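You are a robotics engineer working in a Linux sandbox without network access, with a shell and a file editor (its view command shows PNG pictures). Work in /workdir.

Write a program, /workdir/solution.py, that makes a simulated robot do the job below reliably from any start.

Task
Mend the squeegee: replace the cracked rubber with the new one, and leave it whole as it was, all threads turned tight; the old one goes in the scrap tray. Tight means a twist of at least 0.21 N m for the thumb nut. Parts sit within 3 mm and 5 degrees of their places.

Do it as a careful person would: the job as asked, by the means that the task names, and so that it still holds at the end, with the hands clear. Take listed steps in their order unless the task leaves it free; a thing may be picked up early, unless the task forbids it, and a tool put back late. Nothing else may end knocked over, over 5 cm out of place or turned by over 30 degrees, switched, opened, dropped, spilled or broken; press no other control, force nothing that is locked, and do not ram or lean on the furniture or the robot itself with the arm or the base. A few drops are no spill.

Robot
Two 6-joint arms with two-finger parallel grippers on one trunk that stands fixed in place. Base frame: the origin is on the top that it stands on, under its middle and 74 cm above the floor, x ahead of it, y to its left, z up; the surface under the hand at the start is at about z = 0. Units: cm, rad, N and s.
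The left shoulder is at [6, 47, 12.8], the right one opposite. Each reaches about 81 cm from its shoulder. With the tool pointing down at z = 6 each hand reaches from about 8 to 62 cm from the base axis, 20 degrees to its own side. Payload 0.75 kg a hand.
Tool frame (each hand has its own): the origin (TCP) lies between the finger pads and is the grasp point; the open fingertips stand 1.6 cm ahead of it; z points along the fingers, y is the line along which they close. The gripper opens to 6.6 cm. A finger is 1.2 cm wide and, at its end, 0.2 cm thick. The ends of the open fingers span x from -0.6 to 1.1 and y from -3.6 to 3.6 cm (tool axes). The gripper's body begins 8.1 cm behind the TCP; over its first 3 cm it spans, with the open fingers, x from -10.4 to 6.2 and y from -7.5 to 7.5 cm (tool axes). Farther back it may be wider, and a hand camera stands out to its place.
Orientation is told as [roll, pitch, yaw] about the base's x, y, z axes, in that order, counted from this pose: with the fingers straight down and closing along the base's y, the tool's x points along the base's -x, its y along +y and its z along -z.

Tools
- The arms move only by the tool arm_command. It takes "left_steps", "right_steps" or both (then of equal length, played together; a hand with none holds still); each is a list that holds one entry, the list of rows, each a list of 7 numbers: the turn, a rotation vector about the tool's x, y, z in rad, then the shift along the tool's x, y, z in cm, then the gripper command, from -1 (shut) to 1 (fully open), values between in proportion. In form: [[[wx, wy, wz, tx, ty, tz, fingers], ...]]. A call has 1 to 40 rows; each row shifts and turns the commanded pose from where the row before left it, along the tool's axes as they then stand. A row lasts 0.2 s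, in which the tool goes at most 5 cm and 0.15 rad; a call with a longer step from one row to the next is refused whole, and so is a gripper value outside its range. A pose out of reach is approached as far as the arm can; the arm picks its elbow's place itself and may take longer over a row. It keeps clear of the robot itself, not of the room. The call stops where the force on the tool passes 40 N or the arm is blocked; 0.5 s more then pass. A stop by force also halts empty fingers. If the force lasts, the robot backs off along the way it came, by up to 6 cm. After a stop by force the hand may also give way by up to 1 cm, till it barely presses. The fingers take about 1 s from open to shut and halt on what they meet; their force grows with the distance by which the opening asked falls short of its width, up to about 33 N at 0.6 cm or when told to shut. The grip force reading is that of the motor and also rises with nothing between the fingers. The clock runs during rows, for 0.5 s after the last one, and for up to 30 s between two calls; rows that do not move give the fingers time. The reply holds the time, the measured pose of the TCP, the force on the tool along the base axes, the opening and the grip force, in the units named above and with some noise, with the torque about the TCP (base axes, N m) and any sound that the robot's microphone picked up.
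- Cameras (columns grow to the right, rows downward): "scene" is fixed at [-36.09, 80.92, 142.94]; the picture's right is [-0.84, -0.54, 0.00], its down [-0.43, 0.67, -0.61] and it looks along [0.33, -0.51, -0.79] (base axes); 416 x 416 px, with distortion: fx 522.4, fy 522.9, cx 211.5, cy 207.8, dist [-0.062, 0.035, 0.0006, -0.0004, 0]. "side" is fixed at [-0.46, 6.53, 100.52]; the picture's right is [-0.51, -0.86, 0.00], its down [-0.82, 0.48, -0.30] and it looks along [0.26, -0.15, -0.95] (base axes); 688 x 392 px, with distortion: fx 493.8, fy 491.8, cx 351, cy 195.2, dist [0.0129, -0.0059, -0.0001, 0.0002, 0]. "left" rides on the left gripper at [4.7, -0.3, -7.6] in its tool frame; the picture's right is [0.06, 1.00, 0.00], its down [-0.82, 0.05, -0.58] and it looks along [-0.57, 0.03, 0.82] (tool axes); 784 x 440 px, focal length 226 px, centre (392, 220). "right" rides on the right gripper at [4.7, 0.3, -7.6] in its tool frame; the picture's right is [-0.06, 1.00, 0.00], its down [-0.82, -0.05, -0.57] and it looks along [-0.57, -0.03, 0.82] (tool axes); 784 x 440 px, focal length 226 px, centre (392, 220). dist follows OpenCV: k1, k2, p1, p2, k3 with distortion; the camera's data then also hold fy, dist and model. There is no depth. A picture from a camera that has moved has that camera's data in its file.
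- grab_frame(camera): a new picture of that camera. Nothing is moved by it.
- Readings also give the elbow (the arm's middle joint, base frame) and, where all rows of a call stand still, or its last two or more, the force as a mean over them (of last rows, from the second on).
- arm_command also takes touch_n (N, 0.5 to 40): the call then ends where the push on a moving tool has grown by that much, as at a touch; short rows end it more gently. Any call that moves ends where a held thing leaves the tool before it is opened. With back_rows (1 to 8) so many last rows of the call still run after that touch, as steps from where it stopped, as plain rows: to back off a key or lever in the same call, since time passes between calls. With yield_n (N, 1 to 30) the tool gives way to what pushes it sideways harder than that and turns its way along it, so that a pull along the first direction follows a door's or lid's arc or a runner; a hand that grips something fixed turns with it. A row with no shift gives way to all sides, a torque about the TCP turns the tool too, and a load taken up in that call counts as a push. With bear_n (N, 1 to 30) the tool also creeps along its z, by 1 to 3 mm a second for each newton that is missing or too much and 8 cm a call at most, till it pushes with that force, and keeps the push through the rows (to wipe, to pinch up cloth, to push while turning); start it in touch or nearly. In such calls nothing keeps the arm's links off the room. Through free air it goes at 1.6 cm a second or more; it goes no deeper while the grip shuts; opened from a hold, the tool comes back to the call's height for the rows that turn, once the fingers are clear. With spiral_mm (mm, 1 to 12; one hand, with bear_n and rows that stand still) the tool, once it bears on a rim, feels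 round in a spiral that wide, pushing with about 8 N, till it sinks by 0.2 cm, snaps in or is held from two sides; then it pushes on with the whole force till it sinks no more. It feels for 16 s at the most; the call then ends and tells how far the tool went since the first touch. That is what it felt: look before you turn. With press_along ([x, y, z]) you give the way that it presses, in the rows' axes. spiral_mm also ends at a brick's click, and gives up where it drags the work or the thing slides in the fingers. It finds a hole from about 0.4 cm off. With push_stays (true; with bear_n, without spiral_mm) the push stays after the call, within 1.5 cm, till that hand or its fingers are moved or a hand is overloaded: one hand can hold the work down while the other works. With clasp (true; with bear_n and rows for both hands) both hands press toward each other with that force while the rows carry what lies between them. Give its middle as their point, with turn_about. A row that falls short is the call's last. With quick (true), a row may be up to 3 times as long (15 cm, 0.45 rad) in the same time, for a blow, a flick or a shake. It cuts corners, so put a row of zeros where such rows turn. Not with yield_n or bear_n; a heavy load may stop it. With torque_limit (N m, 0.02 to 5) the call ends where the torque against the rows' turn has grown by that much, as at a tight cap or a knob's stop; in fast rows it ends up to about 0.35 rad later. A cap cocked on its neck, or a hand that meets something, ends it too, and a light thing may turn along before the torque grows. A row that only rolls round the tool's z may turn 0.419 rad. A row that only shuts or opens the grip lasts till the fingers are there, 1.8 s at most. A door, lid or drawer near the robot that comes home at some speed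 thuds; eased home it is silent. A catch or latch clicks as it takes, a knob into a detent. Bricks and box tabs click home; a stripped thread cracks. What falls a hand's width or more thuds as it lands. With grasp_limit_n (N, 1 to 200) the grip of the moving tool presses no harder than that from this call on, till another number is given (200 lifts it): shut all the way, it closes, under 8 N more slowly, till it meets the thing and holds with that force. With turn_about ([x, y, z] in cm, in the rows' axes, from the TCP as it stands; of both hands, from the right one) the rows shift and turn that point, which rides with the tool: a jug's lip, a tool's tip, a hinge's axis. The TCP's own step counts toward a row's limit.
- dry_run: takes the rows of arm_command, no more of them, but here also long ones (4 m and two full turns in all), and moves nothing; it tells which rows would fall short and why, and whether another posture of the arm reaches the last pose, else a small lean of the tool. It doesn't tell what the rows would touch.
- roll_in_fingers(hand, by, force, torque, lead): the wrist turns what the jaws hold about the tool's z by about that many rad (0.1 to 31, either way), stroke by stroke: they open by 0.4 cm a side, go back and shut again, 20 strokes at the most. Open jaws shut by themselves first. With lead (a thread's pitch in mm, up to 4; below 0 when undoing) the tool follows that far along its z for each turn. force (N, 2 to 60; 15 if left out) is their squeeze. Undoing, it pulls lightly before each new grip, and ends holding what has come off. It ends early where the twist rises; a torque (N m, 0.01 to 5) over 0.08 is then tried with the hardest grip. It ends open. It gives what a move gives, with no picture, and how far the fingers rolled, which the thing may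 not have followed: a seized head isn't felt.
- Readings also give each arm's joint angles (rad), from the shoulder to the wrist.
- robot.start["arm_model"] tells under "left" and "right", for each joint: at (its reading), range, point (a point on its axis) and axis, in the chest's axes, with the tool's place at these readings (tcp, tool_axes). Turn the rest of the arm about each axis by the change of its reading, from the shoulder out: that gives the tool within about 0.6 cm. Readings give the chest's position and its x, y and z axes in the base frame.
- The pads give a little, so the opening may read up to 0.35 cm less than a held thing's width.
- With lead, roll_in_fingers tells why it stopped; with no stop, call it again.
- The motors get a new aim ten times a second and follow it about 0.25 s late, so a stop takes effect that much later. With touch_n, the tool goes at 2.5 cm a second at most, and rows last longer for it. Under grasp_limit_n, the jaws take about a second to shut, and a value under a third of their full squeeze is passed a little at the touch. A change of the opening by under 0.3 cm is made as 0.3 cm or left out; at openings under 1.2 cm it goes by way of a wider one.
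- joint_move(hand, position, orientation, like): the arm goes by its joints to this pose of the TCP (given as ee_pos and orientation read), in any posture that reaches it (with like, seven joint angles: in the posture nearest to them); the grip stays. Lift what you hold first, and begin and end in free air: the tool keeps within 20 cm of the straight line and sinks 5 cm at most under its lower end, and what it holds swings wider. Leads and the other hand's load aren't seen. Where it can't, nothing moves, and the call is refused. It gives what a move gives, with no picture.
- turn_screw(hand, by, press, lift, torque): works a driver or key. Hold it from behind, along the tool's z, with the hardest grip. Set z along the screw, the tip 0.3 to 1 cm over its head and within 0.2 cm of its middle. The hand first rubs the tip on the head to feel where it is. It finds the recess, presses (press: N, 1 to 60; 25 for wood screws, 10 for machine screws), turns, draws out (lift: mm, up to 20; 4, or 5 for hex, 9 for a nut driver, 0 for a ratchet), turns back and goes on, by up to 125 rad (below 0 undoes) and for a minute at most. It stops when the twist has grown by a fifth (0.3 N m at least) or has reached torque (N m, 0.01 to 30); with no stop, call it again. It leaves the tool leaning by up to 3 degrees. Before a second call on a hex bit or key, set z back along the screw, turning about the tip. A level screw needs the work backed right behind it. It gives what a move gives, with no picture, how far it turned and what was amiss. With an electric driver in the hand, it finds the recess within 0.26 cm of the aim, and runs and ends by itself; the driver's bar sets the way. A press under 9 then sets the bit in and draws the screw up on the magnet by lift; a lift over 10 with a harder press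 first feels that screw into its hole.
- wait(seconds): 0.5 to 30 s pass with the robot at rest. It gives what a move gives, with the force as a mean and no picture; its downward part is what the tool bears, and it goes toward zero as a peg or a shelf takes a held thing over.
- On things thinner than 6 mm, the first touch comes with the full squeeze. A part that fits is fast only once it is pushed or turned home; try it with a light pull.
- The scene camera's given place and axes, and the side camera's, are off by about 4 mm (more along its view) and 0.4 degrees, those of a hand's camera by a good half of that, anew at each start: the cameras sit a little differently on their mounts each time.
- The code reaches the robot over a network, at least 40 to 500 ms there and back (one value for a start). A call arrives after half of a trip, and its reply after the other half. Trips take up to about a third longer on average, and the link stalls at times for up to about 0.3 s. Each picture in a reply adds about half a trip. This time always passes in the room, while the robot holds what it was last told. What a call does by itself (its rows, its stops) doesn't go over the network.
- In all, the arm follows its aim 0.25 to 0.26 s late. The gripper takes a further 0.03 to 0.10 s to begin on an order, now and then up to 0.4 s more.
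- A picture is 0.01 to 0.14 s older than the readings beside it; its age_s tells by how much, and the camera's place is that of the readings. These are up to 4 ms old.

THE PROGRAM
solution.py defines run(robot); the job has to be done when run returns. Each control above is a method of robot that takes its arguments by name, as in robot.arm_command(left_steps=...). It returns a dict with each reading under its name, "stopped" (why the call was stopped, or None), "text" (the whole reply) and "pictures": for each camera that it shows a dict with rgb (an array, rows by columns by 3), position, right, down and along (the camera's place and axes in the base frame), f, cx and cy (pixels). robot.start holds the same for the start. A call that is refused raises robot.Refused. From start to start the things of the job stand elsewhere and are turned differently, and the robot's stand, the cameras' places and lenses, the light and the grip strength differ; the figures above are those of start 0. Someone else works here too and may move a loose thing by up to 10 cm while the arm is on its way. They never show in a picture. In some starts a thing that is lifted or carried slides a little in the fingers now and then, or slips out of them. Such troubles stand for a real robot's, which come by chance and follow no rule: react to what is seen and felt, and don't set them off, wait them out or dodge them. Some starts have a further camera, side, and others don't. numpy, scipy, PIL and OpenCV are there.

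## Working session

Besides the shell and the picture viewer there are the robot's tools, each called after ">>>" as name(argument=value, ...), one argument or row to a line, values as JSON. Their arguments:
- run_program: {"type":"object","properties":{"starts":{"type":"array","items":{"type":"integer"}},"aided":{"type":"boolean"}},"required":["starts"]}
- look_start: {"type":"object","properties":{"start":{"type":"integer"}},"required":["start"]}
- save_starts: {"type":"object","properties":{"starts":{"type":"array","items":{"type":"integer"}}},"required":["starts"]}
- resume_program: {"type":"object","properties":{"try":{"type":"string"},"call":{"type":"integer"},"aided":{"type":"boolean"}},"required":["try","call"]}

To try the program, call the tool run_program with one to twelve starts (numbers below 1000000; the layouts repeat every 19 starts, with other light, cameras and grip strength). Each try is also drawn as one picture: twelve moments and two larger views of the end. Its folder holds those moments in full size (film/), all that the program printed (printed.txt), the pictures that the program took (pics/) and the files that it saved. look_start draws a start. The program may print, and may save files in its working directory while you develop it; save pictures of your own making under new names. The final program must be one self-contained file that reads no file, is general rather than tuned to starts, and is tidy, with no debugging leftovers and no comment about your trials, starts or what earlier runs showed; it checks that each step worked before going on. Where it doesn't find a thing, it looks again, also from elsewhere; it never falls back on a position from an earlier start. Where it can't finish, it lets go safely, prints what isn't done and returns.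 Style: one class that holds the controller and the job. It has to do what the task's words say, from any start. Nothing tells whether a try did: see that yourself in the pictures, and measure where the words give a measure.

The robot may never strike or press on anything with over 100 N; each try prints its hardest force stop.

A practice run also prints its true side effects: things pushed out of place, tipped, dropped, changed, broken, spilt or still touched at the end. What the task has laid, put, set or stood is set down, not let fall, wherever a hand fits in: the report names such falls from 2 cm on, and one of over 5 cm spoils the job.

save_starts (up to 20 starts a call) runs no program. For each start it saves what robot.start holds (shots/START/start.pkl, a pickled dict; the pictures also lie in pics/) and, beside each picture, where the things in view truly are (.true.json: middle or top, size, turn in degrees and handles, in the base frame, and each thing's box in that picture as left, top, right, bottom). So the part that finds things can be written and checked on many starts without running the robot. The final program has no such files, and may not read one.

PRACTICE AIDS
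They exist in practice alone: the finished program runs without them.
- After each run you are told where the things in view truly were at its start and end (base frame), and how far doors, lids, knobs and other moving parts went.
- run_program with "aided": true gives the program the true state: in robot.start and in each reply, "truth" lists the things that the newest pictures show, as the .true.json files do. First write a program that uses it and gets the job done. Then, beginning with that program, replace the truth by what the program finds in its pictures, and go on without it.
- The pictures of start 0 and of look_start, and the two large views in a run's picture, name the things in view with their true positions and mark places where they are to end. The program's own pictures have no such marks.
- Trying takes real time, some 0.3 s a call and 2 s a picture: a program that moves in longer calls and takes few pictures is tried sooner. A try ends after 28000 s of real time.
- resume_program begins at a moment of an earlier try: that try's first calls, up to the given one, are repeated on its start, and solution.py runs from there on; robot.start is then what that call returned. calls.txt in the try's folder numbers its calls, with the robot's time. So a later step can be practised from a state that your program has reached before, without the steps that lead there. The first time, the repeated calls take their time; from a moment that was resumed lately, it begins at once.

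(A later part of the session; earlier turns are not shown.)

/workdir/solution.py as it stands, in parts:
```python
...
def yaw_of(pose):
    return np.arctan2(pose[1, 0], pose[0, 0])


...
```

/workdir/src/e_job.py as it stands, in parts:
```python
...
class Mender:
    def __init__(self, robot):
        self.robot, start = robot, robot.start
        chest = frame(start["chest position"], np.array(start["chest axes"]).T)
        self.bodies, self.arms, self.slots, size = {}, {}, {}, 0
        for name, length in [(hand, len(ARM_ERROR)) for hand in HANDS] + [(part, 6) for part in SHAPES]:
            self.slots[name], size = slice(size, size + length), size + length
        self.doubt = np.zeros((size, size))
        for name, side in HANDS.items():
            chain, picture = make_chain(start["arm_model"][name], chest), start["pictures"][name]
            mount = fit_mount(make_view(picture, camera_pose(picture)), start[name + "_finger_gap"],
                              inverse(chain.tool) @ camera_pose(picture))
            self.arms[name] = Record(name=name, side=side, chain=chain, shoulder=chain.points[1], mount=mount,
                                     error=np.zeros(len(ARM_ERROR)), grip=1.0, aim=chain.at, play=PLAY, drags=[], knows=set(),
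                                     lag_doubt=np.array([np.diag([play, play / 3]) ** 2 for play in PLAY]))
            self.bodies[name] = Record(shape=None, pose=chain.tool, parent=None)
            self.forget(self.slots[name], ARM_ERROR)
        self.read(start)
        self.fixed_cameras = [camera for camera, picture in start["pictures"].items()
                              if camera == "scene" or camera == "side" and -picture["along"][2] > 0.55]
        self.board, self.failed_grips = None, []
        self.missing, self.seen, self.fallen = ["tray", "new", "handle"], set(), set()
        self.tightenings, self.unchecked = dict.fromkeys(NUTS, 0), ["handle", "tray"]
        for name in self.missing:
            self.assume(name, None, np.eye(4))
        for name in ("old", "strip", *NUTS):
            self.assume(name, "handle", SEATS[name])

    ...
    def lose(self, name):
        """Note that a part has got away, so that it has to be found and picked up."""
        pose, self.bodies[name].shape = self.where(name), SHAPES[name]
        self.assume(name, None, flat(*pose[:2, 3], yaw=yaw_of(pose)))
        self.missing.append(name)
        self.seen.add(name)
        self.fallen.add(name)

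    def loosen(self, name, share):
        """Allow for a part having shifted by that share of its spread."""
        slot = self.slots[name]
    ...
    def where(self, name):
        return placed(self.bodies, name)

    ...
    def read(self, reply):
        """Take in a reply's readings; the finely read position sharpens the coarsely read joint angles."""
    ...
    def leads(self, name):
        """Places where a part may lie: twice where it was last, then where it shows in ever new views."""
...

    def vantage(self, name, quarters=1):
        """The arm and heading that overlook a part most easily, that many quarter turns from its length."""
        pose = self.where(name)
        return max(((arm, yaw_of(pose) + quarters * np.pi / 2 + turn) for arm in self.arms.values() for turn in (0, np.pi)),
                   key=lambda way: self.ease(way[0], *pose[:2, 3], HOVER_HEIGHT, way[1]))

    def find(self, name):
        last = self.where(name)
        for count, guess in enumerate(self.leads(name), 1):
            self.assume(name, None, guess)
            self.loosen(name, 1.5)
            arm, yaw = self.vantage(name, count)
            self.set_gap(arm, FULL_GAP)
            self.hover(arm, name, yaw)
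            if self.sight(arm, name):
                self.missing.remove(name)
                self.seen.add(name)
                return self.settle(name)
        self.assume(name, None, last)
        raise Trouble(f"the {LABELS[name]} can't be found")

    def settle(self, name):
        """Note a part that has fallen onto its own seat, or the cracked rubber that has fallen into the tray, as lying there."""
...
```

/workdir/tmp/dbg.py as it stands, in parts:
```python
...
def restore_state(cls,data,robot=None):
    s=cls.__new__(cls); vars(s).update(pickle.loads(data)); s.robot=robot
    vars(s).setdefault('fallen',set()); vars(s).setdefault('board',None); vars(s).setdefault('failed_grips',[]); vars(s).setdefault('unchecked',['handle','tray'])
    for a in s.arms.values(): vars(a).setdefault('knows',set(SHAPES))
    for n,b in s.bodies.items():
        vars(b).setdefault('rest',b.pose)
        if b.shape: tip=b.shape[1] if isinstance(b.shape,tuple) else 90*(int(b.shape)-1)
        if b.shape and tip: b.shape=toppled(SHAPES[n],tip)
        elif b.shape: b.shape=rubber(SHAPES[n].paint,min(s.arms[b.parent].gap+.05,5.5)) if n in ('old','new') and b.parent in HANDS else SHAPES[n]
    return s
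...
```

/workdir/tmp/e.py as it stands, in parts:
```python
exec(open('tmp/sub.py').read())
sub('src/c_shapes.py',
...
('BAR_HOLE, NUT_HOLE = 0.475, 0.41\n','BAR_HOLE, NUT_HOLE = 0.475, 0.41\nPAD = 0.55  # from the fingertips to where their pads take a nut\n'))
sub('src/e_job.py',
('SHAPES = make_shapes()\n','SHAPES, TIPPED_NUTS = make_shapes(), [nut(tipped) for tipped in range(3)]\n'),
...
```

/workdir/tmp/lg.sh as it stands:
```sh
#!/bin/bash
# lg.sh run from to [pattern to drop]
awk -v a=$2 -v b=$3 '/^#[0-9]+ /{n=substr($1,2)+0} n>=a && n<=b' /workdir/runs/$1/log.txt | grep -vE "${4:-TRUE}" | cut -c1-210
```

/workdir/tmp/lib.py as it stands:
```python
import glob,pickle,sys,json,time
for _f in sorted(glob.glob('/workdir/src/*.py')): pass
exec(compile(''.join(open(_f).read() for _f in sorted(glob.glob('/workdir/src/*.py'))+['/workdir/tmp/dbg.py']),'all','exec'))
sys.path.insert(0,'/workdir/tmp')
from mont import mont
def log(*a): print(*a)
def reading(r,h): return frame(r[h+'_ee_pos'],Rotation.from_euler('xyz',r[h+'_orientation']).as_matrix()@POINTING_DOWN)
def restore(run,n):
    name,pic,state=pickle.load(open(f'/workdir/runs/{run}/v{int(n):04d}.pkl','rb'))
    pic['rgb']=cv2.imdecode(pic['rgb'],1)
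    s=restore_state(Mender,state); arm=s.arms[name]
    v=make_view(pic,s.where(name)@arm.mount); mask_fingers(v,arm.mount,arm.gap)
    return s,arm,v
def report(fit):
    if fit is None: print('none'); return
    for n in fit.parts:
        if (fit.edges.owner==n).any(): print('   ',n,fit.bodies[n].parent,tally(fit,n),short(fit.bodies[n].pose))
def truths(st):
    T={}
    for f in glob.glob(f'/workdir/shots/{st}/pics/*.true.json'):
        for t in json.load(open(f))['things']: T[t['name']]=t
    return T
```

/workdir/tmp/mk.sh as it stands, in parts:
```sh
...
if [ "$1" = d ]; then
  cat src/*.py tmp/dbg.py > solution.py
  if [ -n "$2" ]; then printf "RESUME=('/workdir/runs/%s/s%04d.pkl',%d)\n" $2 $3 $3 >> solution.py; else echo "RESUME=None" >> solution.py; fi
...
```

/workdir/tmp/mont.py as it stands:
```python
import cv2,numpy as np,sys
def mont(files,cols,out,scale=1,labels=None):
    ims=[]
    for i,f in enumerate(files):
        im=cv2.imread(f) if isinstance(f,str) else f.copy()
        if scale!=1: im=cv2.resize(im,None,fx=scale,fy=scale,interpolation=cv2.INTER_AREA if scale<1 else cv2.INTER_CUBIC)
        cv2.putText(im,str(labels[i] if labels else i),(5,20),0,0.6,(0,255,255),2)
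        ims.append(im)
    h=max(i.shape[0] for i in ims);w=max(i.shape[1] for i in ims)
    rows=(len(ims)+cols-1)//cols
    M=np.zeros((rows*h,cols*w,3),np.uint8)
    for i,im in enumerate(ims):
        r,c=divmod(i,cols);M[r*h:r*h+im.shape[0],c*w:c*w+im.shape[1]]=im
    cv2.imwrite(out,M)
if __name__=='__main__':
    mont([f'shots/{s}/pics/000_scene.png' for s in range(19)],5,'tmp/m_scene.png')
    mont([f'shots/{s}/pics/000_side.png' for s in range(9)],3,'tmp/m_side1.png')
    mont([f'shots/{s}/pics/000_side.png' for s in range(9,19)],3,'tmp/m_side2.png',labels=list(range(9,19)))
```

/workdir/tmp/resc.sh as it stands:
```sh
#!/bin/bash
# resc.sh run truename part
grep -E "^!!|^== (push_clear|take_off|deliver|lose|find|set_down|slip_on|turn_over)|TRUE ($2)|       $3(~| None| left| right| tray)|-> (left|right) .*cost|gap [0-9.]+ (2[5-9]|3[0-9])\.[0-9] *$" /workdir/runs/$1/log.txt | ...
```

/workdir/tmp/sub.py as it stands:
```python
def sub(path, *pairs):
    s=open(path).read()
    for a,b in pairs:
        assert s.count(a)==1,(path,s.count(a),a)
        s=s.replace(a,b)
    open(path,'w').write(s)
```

```bash
cd /workdir && python - <<'E'
exec(open('tmp/sub.py').read())
sub('src/e_job.py',('''    def vantage(self, name, quarters=1):
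        """The arm and heading that overlook a part most easily, that many quarter turns from its length."""
        pose = self.where(name)
        return max(((arm, yaw_of(pose) + quarters * np.pi / 2 + turn) for arm in self.arms.values() for turn in (0, np.pi)),
''','''    def vantage(self, name, skew=0.0):
        """The arm and heading that overlook a part most easily, across its length or skewed from that."""
        pose = self.where(name)
        return max(((arm, yaw_of(pose) + skew + turn) for arm in self.arms.values() for turn in (np.pi / 2, -np.pi / 2)),
'''),('''        last = self.where(name)
        for count, guess in enumerate(self.leads(name), 1):
''','''        """Follow the leads till a part is sighted, after each vain look from another side."""
        last = self.where(name)
        for guess in self.leads(name):
'''),("self.vantage(name, count)","self.vantage(name, 1.4 * self.vain_looks)"),
('''                self.seen.add(name)
                return self.settle(name)
''','''                self.seen.add(name)
                self.vain_looks = 0
                return self.settle(name)
            self.vain_looks += 1
'''),("self.board, self.failed_grips = None, []","self.board, self.failed_grips, self.vain_looks = None, [], 0"))
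sub('tmp/dbg.py',("vars(s).setdefault('board',None);","vars(s).setdefault('board',None); vars(s).setdefault('vain_looks',0);"))
E
cat > tmp/mkdrop.sh <<'E'
#!/bin/bash
cd /workdir; tmp/mk.sh d $2 $3; cat tmp/drop2.py >> solution.py; echo "SEED,DROPS=0,dict($1)" >> solution.py
sed -i 's/print(f"Trouble: {trouble}.")/pass/' solution.py
E
chmod +x tmp/mkdrop.sh; tmp/mkdrop.sh "old=2,new=2,strip=3,nut0=2,nut1=2"; OMP_NUM_THREADS=1 timeout 500 python tmp/mock.py 2>&1 | tail -3 | cut -c1-200; grep -c Dropper solution.py
```

```text
17 t 841 calls 395 nut0:r nut1:r strip:r old:l new:r strip:r nut0:r nut0:r nut1:r nut1:r  0 LEAF 2.8 right [26.0, -20.0, -0.0]
The squeegee is mended.
18 t 869 calls 409 nut0:r nut1:r strip:r old:r* old:l new:r strip:r nut0:r nut0:r nut1:r nut1:r  0 LEAF 2.8 right [34.0, -35.0, 13.0]
3
```

>>> run_program(
  starts=[200,201,202,203,204,205,206,207],
  aided=true,
)

```text
start 200: the program ran to its end; ended at 1455 s after 728 calls; force stops 0; side effects: none; picture: runs/045_start200/film.png
truly, at the start (base frame, cm): squeegee handle middle [19.6, -28.0, 2.2], turned -94.0 degrees; new rubber middle [54.4, -36.1, 0.5], turned -172.0 degrees; clamp strip middle [16.4, -27.8, 2.2], turned -94.0 degrees; thumb nut middle [16.7, -22.8, 3.3], turned -94.0 degrees; thumb nut middle [16.0, -32.8, 3.3], turned -94.0 degrees; cracked rubber middle [15.0, -27.7, 1.4], turned -94.0 degrees; scrap top [31.4, 17.5, 0.4], turned -100.0 degrees; scrap tray middle [31.4, 17.5, 1.3], turned -100.0 degrees; lid middle [67.0, 79.0, 8.1], turned -80.0 degrees
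truly, at the end (base frame, cm): squeegee handle middle [20.2, -27.7, 2.2], turned -94.0 degrees; new rubber middle [15.5, -27.5, 1.4], turned -94.0 degrees; clamp strip middle [16.9, -26.2, 3.1], turned -113.0 degrees; thumb nut middle [20.4, -12.9, 0.8], turned -28.0 degrees; thumb nut middle [29.5, -36.5, 0.8], turned -12.0 degrees; cracked rubber middle [31.3, 18.7, 0.9], turned -85.0 degrees; scrap top [31.4, 17.5, 0.4], turned -100.0 degrees; scrap tray middle [31.4, 17.5, 1.3], turned -100.0 degrees
Not done: find the clamp strip; fit the clamp strip; fit the first thumb nut; screw down the first thumb nut; fit the second thumb nut; screw down the second thumb nut; tighten again the first thumb nut; tighten again the second thumb nut; check the squeegee; check the scrap tray.

start 201: the program ran to its end; ended at 1118 s after 635 calls; force stops 0; side effects: none; picture: runs/045_start201/film.png
truly, at the start (base frame, cm): squeegee handle middle [21.8, 1.4, 2.2], turned -109.0 degrees; new rubber middle [22.0, -23.3, 0.5], turned 175.0 degrees; clamp strip middle [18.7, 2.4, 2.2], turned -109.0 degrees; thumb nut middle [20.3, 7.1, 3.3], turned -109.0 degrees; thumb nut middle [17.1, -2.3, 3.3], turned -109.0 degrees; cracked rubber middle [17.4, 2.9, 1.4], turned -109.0 degrees; scrap top [26.7, 30.2, 0.4], turned -76.0 degrees; scrap tray middle [26.7, 30.2, 1.3], turned -76.0 degrees; squeegee leaflet middle [49.7, -3.9, 13.3], turned -81.0 degrees
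truly, at the end (base frame, cm): squeegee handle middle [21.9, 1.5, 2.2], turned -111.0 degrees; new rubber middle [17.6, 3.1, 1.4], turned -111.0 degrees; clamp strip middle [28.2, -14.0, 1.3], turned -107.0 degrees; thumb nut middle [17.0, 17.6, 0.8], turned -29.0 degrees; thumb nut middle [11.2, 22.5, 0.8], turned -36.0 degrees; cracked rubber middle [26.7, 30.3, 0.9], turned -76.0 degrees; scrap top [26.7, 30.1, 0.4], turned -76.0 degrees; scrap tray middle [26.7, 30.1, 1.3], turned -76.0 degrees
Not done: find the clamp strip; pick up the clamp strip; fit the clamp strip; fit the first thumb nut; screw down the first thumb nut; fit the second thumb nut; screw down the second thumb nut; tighten again the first thumb nut; tighten again the second thumb nut; check the squeegee; check the scrap tray.

start 202: the program ran to its end; ended at 1154 s after 564 calls; force stops 0; side effects: none; picture: runs/045_start202/film.png
truly, at the start (base frame, cm): squeegee handle middle [35.6, -19.6, 2.2], turned -125.0 degrees; new rubber middle [22.5, -41.4, 0.5], turned -58.0 degrees; clamp strip middle [32.9, -17.8, 2.2], turned -125.0 degrees; thumb nut middle [35.8, -13.7, 3.3], turned -125.0 degrees; thumb nut middle [30.1, -21.9, 3.3], turned -125.0 degrees; cracked rubber middle [31.8, -17.0, 1.4], turned -125.0 degrees; scrap top [29.3, 21.7, 0.4], turned -102.0 degrees; scrap tray middle [29.3, 21.7, 1.3], turned -102.0 degrees; lid middle [67.0, 79.0, 8.1], turned -80.0 degrees; squeegee leaflet middle [61.6, -18.9, 13.3], turned -82.0 degrees
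truly, at the end (base frame, cm): squeegee handle middle [35.7, -19.3, 2.2], turned -127.0 degrees; new rubber middle [32.0, -16.5, 1.4], turned -127.0 degrees; clamp strip middle [33.1, -17.5, 2.2], turned -127.0 degrees; thumb nut middle [36.4, -51.0, 0.8], turned -80.0 degrees; thumb nut middle [20.7, -18.2, 0.8], turned -38.0 degrees; cracked rubber middle [30.9, 21.7, 0.9], turned -108.0 degrees; scrap top [29.3, 21.7, 0.4], turned -102.0 degrees; scrap tray middle [29.3, 21.7, 1.3], turned -102.0 degrees; squeegee leaflet middle [61.6, -18.9, 13.3], turned -82.0 degrees
Not done: find the first thumb nut; fit the first thumb nut; screw down the first thumb nut; fit the second thumb nut; screw down the second thumb nut; tighten again the first thumb nut; tighten again the second thumb nut; check the squeegee; check the scrap tray.

start 203: the program ran to its end; ended at 910 s after 479 calls; force stops 3, the hardest at 47 N; side effects: none; picture: runs/045_start203/film.png
truly, at the start (base frame, cm): squeegee handle middle [21.4, -16.3, 2.2], turned -99.0 degrees; new rubber middle [26.6, -36.1, 0.5], turned -142.0 degrees; clamp strip middle [18.1, -15.8, 2.2], turned -99.0 degrees; thumb nut middle [18.9, -10.9, 3.3], turned -99.0 degrees; thumb nut middle [17.4, -20.8, 3.3], turned -99.0 degrees; cracked rubber middle [16.8, -15.6, 1.4], turned -99.0 degrees; scrap top [22.6, 8.9, 0.4], turned -106.0 degrees; squeegee leaflet middle [54.7, -23.7, 13.3], turned -101.0 degrees; lid middle [62.0, 74.0, 8.1], turned -80.0 degrees; empty brown ink tub middle [62.0, 74.0, 4.1], turned -80.0 degrees
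truly, at the end (base frame, cm): squeegee handle middle [22.0, -16.5, 2.2], turned -98.0 degrees; new rubber middle [17.3, -16.0, 1.4], turned -99.0 degrees; clamp strip middle [19.1, -28.5, 1.6], turned -98.0 degrees; thumb nut middle [32.0, -14.3, 0.8], turned 17.0 degrees; thumb nut middle [21.2, -34.4, 0.8], turned 9.0 degrees; cracked rubber middle [21.6, 10.1, 0.9], turned -111.0 degrees; scrap top [22.5, 8.7, 0.4], turned -106.0 degrees; squeegee leaflet middle [54.7, -23.7, 13.3], turned -101.0 degrees; lid middle [62.0, 74.0, 8.1], turned -80.0 degrees
Not done: pick up the clamp strip; fit the clamp strip; fit the first thumb nut; screw down the first thumb nut; fit the second thumb nut; screw down the second thumb nut; tighten again the first thumb nut; tighten again the second thumb nut; check the squeegee; check the scrap tray.

start 204: the program ran to its end; ended at 766 s after 393 calls; force stops 0; side effects: none; picture: runs/045_start204/film.png
truly, at the start (base frame, cm): squeegee handle middle [16.1, 5.0, 2.2], turned -68.0 degrees; new rubber middle [29.3, -34.0, 0.5], turned 52.0 degrees; clamp strip middle [13.1, 3.8, 2.2], turned -68.0 degrees; thumb nut middle [11.2, 8.5, 3.3], turned -68.0 degrees; thumb nut middle [15.0, -0.8, 3.3], turned -68.0 degrees; cracked rubber middle [11.8, 3.3, 1.4], turned -68.0 degrees; scrap top [32.6, 30.3, 0.4], turned -101.0 degrees; squeegee leaflet middle [52.9, -7.1, 13.3], turned -80.0 degrees; scrap tray middle [32.6, 30.3, 1.3], turned -101.0 degrees
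truly, at the end (base frame, cm): squeegee handle middle [17.6, 6.1, 2.2], turned -66.0 degrees; new rubber middle [29.8, -1.7, 0.5], turned -84.0 degrees; clamp strip middle [20.0, 28.2, 0.4], turned -99.0 degrees; thumb nut middle [12.1, 19.3, 0.8], turned 44.0 degrees; thumb nut middle [24.9, 12.1, 0.8], turned -21.0 degrees; cracked rubber middle [32.5, 30.3, 0.9], turned -101.0 degrees; scrap top [32.7, 30.2, 0.4], turned -101.0 degrees; scrap tray middle [32.7, 30.2, 1.3], turned -101.0 degrees
Not done: fit the new rubber; fit the clamp strip; fit the first thumb nut; screw down the first thumb nut; fit the second thumb nut; screw down the second thumb nut; tighten again the first thumb nut; tighten again the second thumb nut; check the squeegee; check the scrap tray.

start 205: the program ran to its end; ended at 1447 s after 764 calls; force stops 0; side effects: none; picture: runs/045_start205/film.png
truly, at the start (base frame, cm): squeegee handle middle [26.4, 7.5, 2.2], turned -144.0 degrees; new rubber middle [26.3, -18.3, 0.5], turned 127.0 degrees; clamp strip middle [24.6, 10.1, 2.2], turned -144.0 degrees; thumb nut middle [28.6, 13.0, 3.3], turned -144.0 degrees; thumb nut middle [20.5, 7.2, 3.3], turned -144.0 degrees; cracked rubber middle [23.7, 11.3, 1.4], turned -144.0 degrees; scrap top [24.1, 34.2, 0.4], turned -106.0 degrees; squeegee leaflet middle [52.9, -5.9, 13.3], turned -92.0 degrees; scrap tray middle [24.1, 34.2, 1.3], turned -106.0 degrees
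truly, at the end (base frame, cm): squeegee handle middle [26.9, 6.9, 2.2], turned -145.0 degrees; new rubber middle [24.2, 10.6, 1.4], turned -145.0 degrees; clamp strip middle [25.2, 10.5, 3.1], turned -164.0 degrees; thumb nut middle [35.6, 20.3, 0.8], turned -53.0 degrees; thumb nut middle [14.5, 15.0, 0.8], turned -37.0 degrees; cracked rubber middle [24.2, 34.2, 0.9], turned -106.0 degrees; scrap top [24.1, 34.2, 0.4], turned -106.0 degrees; scrap tray middle [24.1, 34.2, 1.3], turned -106.0 degrees
Not done: find the clamp strip; fit the clamp strip; fit the first thumb nut; screw down the first thumb nut; fit the second thumb nut; screw down the second thumb nut; tighten again the first thumb nut; tighten again the second thumb nut; check the squeegee; check the scrap tray.

start 206: the program ran to its end; ended at 1962 s after 924 calls; force stops 0; side effects: none; picture: runs/045_start206/film.png
truly, at the start (base frame, cm): squeegee handle middle [33.8, 2.5, 2.2], turned -78.0 degrees; new rubber middle [54.6, -17.1, 0.5], turned -123.0 degrees; clamp strip middle [30.6, 1.9, 2.2], turned -78.0 degrees; thumb nut middle [29.6, 6.8, 3.3], turned -78.0 degrees; thumb nut middle [31.6, -3.0, 3.3], turned -78.0 degrees; cracked rubber middle [29.2, 1.6, 1.4], turned -78.0 degrees; scrap top [28.5, 26.5, 0.4], turned -87.0 degrees; scrap tray middle [28.5, 26.5, 1.3], turned -87.0 degrees; squeegee leaflet middle [57.5, 16.2, 13.3], turned -86.0 degrees
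truly, at the end (base frame, cm): squeegee handle middle [31.3, 0.0, 2.2], turned -92.0 degrees; new rubber middle [26.8, 0.3, 1.3], turned -92.0 degrees; clamp strip middle [28.0, 0.2, 2.2], turned -92.0 degrees; thumb nut middle [28.3, 5.2, 3.3], turned -69.0 degrees; thumb nut middle [27.9, -4.8, 3.3], turned -76.0 degrees; cracked rubber middle [29.0, 24.4, 0.9], turned -87.0 degrees; scrap top [28.5, 26.5, 0.4], turned -87.0 degrees; scrap tray middle [28.5, 26.5, 1.3], turned -87.0 degrees; squeegee leaflet middle [57.5, 16.2, 13.3], turned -86.0 degrees
The squeegee is mended.

start 207: the program ran to its end; ended at 1929 s after 1064 calls; force stops 0; side effects: none; picture: runs/045_start207/film.png
truly, at the start (base frame, cm): squeegee handle middle [21.3, -9.9, 2.2], turned -134.0 degrees; new rubber middle [23.6, -33.5, 0.5], turned -102.0 degrees; clamp strip middle [19.0, -7.6, 2.2], turned -134.0 degrees; thumb nut middle [22.4, -4.1, 3.3], turned -134.0 degrees; thumb nut middle [15.5, -11.2, 3.3], turned -134.0 degrees; cracked rubber middle [18.0, -6.7, 1.4], turned -134.0 degrees; scrap top [23.1, 16.0, 0.4], turned -106.0 degrees; lid middle [52.0, 79.0, 8.1], turned -80.0 degrees; squeegee leaflet middle [45.5, -4.8, 13.3], turned -89.0 degrees; empty brown ink tub middle [52.0, 79.0, 4.1], turned -80.0 degrees; scrap tray middle [23.1, 16.0, 1.3], turned -106.0 degrees
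truly, at the end (base frame, cm): squeegee handle middle [21.9, -9.2, 2.2], turned -140.0 degrees; new rubber middle [18.9, -5.7, 1.3], turned -140.0 degrees; clamp strip middle [19.7, -6.6, 2.2], turned -140.0 degrees; thumb nut middle [23.6, -3.5, 3.3], turned 116.0 degrees; thumb nut middle [15.9, -9.9, 3.3], turned -29.0 degrees; cracked rubber middle [23.0, 16.2, 0.9], turned -106.0 degrees; scrap top [23.0, 16.1, 0.4], turned -106.0 degrees; scrap tray middle [23.0, 16.1, 1.3], turned -106.0 degrees; lid middle [52.0, 79.0, 8.1], turned -80.0 degrees; empty brown ink tub middle [52.0, 79.0, 4.1], turned -80.0 degrees
The squeegee is mended.
```

```bash
cd /workdir; python tmp/droplog2.py 045 2>&1 | grep -E "^---|!" | sed "s/!set_down_doesn't_lie_where_it_was_ saw(z-\?0.0 r-\?0 p-\?0) true(z0.[45] t0)/OK/" | grep -v "OK deli[0-9]*$" | cut -c1-260; for s in 200 201 202 203 204 205; do grep -E "^!!" runs/045_start$s/log.txt | grep -v harness | tail -8 | cut -c12-90 | uniq -c | tr '\n' ';' | sed 's/  */ /g'; echo; done
```

```text
----- 045_start200
strip@443 saw~-65(z0.5 r-3 p-0) true(z2.2 t67) take446 !approach_isn't_where_it_was take452 !approach_doesn't_show_where_it_sho take461
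strip@501 !find_can't_be_found !find_can't_be_found !find_can't_be_found !find_can't_be_found !find_can't_be_found !find_can't_be_found !find_can't_be_found
----- 045_start201
!deliver_left_arm_was_stopped_(stop
strip@429 !set_down_doesn't_lie_where_it_was_ saw(z-0.0 r-0 p0) deli432
strip@447 saw~20(z2.0 r-17 p1) true(z2.8 t180) take453 !take_off_right_arm_was_stopped_(st
strip@485 saw~-86(z0.9 r-1 p0) true(z2.8 t180) take489 !approach_has_been_moved deli492 !peek_left_arm_was_stopped_(stopped
strip@535 !set_down_doesn't_lie_where_it_was_ saw~-78(z0.9 r1 p0) true(z1.3 t90) take538 !approach_isn't_where_it_was !find_can't_be_found !find_can't_be_found !find_can't_be_found
----- 045_start202
!set_down_right_arm_was_stopped_(st
old@233 saw(z-0.0 r-0 p0) true(z0.5 t0) deli238 !approach_left_arm_fell_short_of_it deli240
strip@418 saw(z2.4 r4 p-0) true(z2.8 t0) deli424 !peek_right_arm_was_stopped_(stoppe
nut0@514 saw~90(z-0.1 r-3 p1) true(z1.3 t90) turn517 take517 !set_down_a_place_is_out_of_right_a !set_down_a_place_is_out_of_right_a !set_down_a_place_is_out_of_right_a !set_down_a_place_is_out_of_right_a
----- 045_start203
strip@343 saw~-28(z1.0 r-0 p-0) true(z1.9 t28) take346 !approach_right_arm_was_stopped_(st take366 !approach_right_arm_was_stopped_(st take374 !approach_right_arm_was_stopped_(st take394 !push_clear_right_arm_fell_short_of take406 !push_clear_right_arm_fell_sh
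----- 045_start204
new@284 saw(z0.0 r0 p0) true(z0.5 t0) deli288 !approach_left_arm_fell_short_of_it deli296 !approach_left_arm_fell_short_of_it deli305
new@328 saw(z0.0 r-0 p0) true(z0.9 t174) deli332 !approach_left_arm_fell_short_of_it deli336 !approach_left_arm_fell_short_of_it deli340 !approach_left_arm_fell_short_of_it deli342 !deliver_fingers_missed_rubber deli355 !approach_left_arm_fell_short_of_it deli
----- 045_start205
old@247 saw(z2.4 r-25 p9) true(z2.9 t26) deli251 !deliver_left_arm_was_stopped_(stop
old@261 saw(z2.6 r22 p-7) true(z2.9 t23) deli266 !approach_doesn't_show_where_it_sho !approach_has_been_moved
strip@442 !find_can't_be_found !find_can't_be_found !find_can't_be_found !find_can't_be_found !find_can't_be_found !find_can't_be_found !find_can't_be_found !find_can't_be_found !find_can't_be_found !find_can't_be_found
----- 045_start206
new@268 !recover_right_arm_was_stopped_(sto saw~-90(z0.5 r-0 p1) true(z3.7 t90) take273
new@312 saw(z0.0 r0 p-0) true(z1.3 t1) deli318 !peek_squeegee_isn't_where_it_was deli362
nut0@553 !set_down_doesn't_lie_where_it_was_ saw(z-0.0 r0 p0) true(z0.8 t0) deli556
----- 045_start207
strip@396 saw(z1.7 r11 p3) true(z2.1 t11) deli400 !deliver_fingers_missed_strip deli412
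nut1@681 !set_down_doesn't_lie_where_it_was_ saw~180(z-0.0 r0 p-0) true(z0.8 t180) turn684 take684 deli748 !deliver_right_arm_was_stopped_(sto
nut1@761 saw~180(z0.0 r-0 p-0) true(z0.8 t180) turn768 take768 !turn_over_right_arm_was_stopped_(s
 1 in set_down the clamp strip doesn't lie where it was put; 7 in find the clamp strip can't be found;
 1 in take_off the right arm was stopped (stopped in row 9 (right hand): the held ; 1 in approach the clamp strip has been moved; 1 in peek the left arm was stopped (stopped in row 7 (left hand): the held thing ; 1 in set_down the clamp strip doesn't lie where it was put; 1 in approach the clamp strip isn't where it was; 3 in find the clamp strip can't be found;
 1 in set_down the right arm was stopped (stopped in row 11 (right hand): the held; 1 in approach the left arm fell short of its aim; 1 in peek the right arm was stopped (stopped in row 7 (right hand): the held thin; 4 in set_down a place is out of the right arm's reach;
 1 in approach the right arm was stopped (stopped in row 5 (right hand): the force; 7 in push_clear the right arm fell short of its aim;
 5 in approach the left arm fell short of its aim; 1 in deliver the fingers missed the new rubber; 1 in approach the left arm fell short of its aim;
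 8 in find the clamp strip can't be found;
```

```bash
cd /workdir && for s in 200 205 201; do ls runs/045_start$s/v0[45]* | sed 's/.*v0*//; s/.pkl//' | awk -v s=$s '{if((s==200&&$1>501&&$1<512)||(s==205&&$1>442&&$1<452)||(s==201&&$1>535&&$1<552))printf "045_start%s/%s ",s,$1}'; done; echo; python - <<'E'
exec(open('/workdir/tmp/lib.py').read())
import os
ims=[];lab=[]
for st,a,k in ((200,501,2),(205,442,2),(201,535,2)):
    run=f'045_start{st}'
    for n in sorted(int(f[1:5]) for f in os.listdir('runs/'+run) if f[0]=='v' and int(f[1:5])>a)[:k]:
        s,arm,v=restore(run,n); ims.append(np.clip(v.rgb,0,255).astype(np.uint8)[:330,150:640,::-1].copy()); lab.append(f'{st}/{n}')
mont(ims,3,'/workdir/tmp/m1.png',1,labels=lab)
E
```

```text
045_start200/504 045_start200/507 045_start205/445 045_start205/448 045_start201/538 045_start201/541 045_start201/545 045_start201/548 
```

View /workdir/tmp/m1.png

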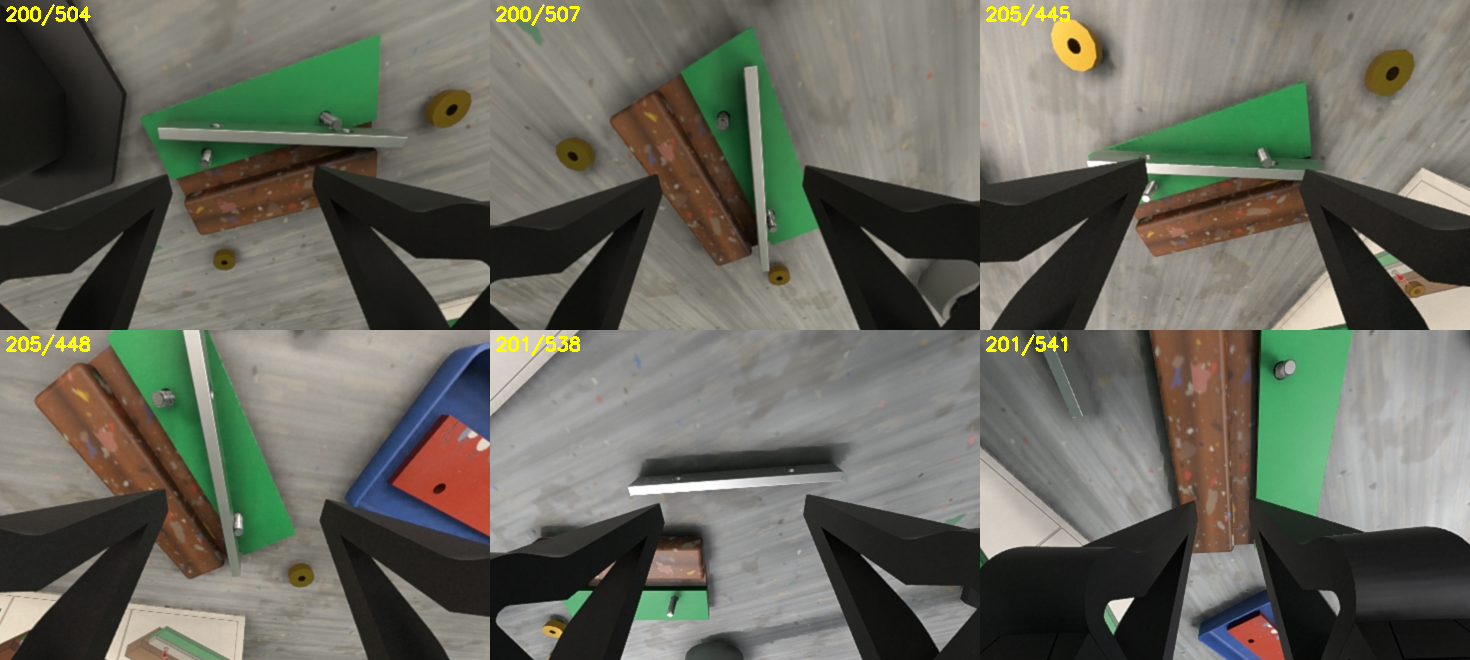

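```bash
cd /workdir && tmp/lg.sh 045_start204 288 297 'TRUE (clamp|thumb|crack|scrap)|fit ' | cut -c1-190 | head -24; echo ....; tmp/lg.sh 045_start202 528 560 'TRUE|fit ' | cut -c1-150 | grep -vE "^#|^     to" | head -16; echo ...; tmp/resc.sh 045_start203 "clamp|squeegee h" strip 400 | tail -62 | head -30
```

```text
#288 grab left
      TRUE squeegee handle [16.5, 5.4, 2.2] -70.0 0 [0.0, 4.3]
      TRUE new rubber [7.5, 2.3, 0.5] -60.0 0 [0.0, 0.9]
       new None [6.83, 2.4, 0.0, 0.0, 0.0, -61.51]
   -> True
== deliver new @288
== push_clear new @288
== plan new .. @288
   -> left 5.21 cost 23.5 0.0 True
== plan new .. @288
   -> left 5.21 cost 23.5 7.8 True
== approach left new 5.2096936964110085 .. @288
#289 t=570.7 l 3  pos [6.07, 3.57, 12.86] q6 1.913 F [0.2, 4.0, -0.2] Tz 0.05 gap 6.39 0.0   
#290 t=574.3 l 14  pos [6.91, 3.03, 12.82] q6 0.518 F [-0.2, -0.4, 0.1] Tz 0.0 gap 6.39 0.0   
     to [ 6.12  3.72 13.  ] miss [-1.  -0.   2.5] mm [-11.   2.   5.]
== sight left new @290
#291 grab left
      TRUE squeegee handle [16.5, 5.4, 2.2] -70.0 0 [0.0, 4.3]
      TRUE new rubber [7.5, 2.3, 0.5] -60.0 0 [0.0, 0.9]
       new None [6.83, 2.3, 0.0, 0.0, 0.02, -61.51]
   -> True
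#292 t=577.2 l 7  pos [4.25, 8.2, 8.2] q6 0.599 F [-0.8, -6.0, -0.9] Tz 0.06 gap 6.39 0.1   
     to [3.25 8.89 8.7 ] miss [-1.3  2.9  5.6] mm [-17.   8.  -7.]
#293 t=579.2 l 6  pos [4.07, 8.22, 5.74] q6 0.593 F [0.2, 3.6, -1.8] Tz 0.01 gap 6.39 0.0   
....
== tipping_spot right @529
   -> [36.0, -53.0, 0.0, 0.0, 0.0, 77.97]
== set_down right nut0 .. @531
       nut0~90 None [36.09, -52.21, -0.0, -0.0, -0.0, 76.33]
== approach right nut0 1.3322765217514096 .. @540
== sight right nut0 @542
       nut0~90 None [36.45, -51.17, -0.0, 0.0, 0.01, -103.42]
   -> True
       nut0~90 None [36.52, -51.15, -0.0, 0.0, 0.0, -103.6]
       nut0~90 None [36.53, -51.13, -0.0, 0.0, 0.0, -103.5]
       nut0~90 right [-0.96, -0.01, 2.44, -179.91, -39.72, -0.22]
== set_down right nut0 .. @552
!! TROUBLE in set_down a place is out of the right arm's reach
== recover @553
== tipping_spot right @553
   -> [36.0, -53.0, 0.0, 0.0, 0.0, 77.97]
...
 -> right 1.54 cost 0.2 0.0 True
== slip_on right new @299
== deliver strip @328
== push_clear strip @328
 -> right 1.68 cost 0.3 0.0 True
gap 2.42
 TRUE clamp strip [37.1, -7.7, 5.0] -83.0 1
 strip right [0.08, -0.01, 1.94, -179.98, 0.7, -0.07]
== lose strip @343
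!! TROUBLE in deliver harness drop
== find strip @343
 TRUE clamp strip [20.8, -16.7, 1.9] -98.0 28
 strip~-28 None [20.75, -16.2, 0.96, -0.09, -0.21, -98.6]
== take_off strip @346
== push_clear strip @346
 -> right 1.42 cost 30.2 0.0 True
 TRUE squeegee handle [21.9, -16.5, 2.2] -98.0 0
 TRUE clamp strip [19.9, -22.5, 1.8] -98.0 27
 -> right 1.42 cost 3.0 0.0 True
!! TROUBLE in approach the right arm was stopped (stopped in row 6 (right hand): the force on the to
== take_off strip @366
== push_clear strip @366
 -> right 1.42 cost 9.0 0.0 True
 -> right 1.42 cost 9.0 0.0 True
 TRUE squeegee handle [22.0, -16.4, 2.2] -98.0 0
!! TROUBLE in approach the right arm was stopped (stopped in row 6 (right hand): the force on the to
== take_off strip @374
== push_clear strip @374
 -> right 1.42 cost 15.0 0.0 True
 TRUE clamp strip [20.0, -22.5, 1.8] -98.0 27
```

```bash
cd /workdir && ls && wc -l src/*.py && cat tmp/mk.sh && ls runs | tail -3
```

```text
pics
runs
shots
solution.py
src
start0
tmp
   12 src/a_head.py
   79 src/b_geom.py
  172 src/c_shapes.py
  366 src/d_vision.py
  571 src/e_job.py
  509 src/f_job.py
 1709 total
#!/bin/bash
# mk.sh            -> clean solution ; mk.sh d [rundir call] -> with logging (and resume state)
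cd /workdir
if [ "$1" = d ]; then
  cat src/*.py tmp/dbg.py > solution.py
  if [ -n "$2" ]; then printf "RESUME=('/workdir/runs/%s/s%04d.pkl',%d)\n" $2 $3 $3 >> solution.py; else echo "RESUME=None" >> solution.py; fi
else cat src/*.py > solution.py; fi
python -c "import ast;ast.parse(open('solution.py').read())"
045_start205
045_start206
045_start207
```

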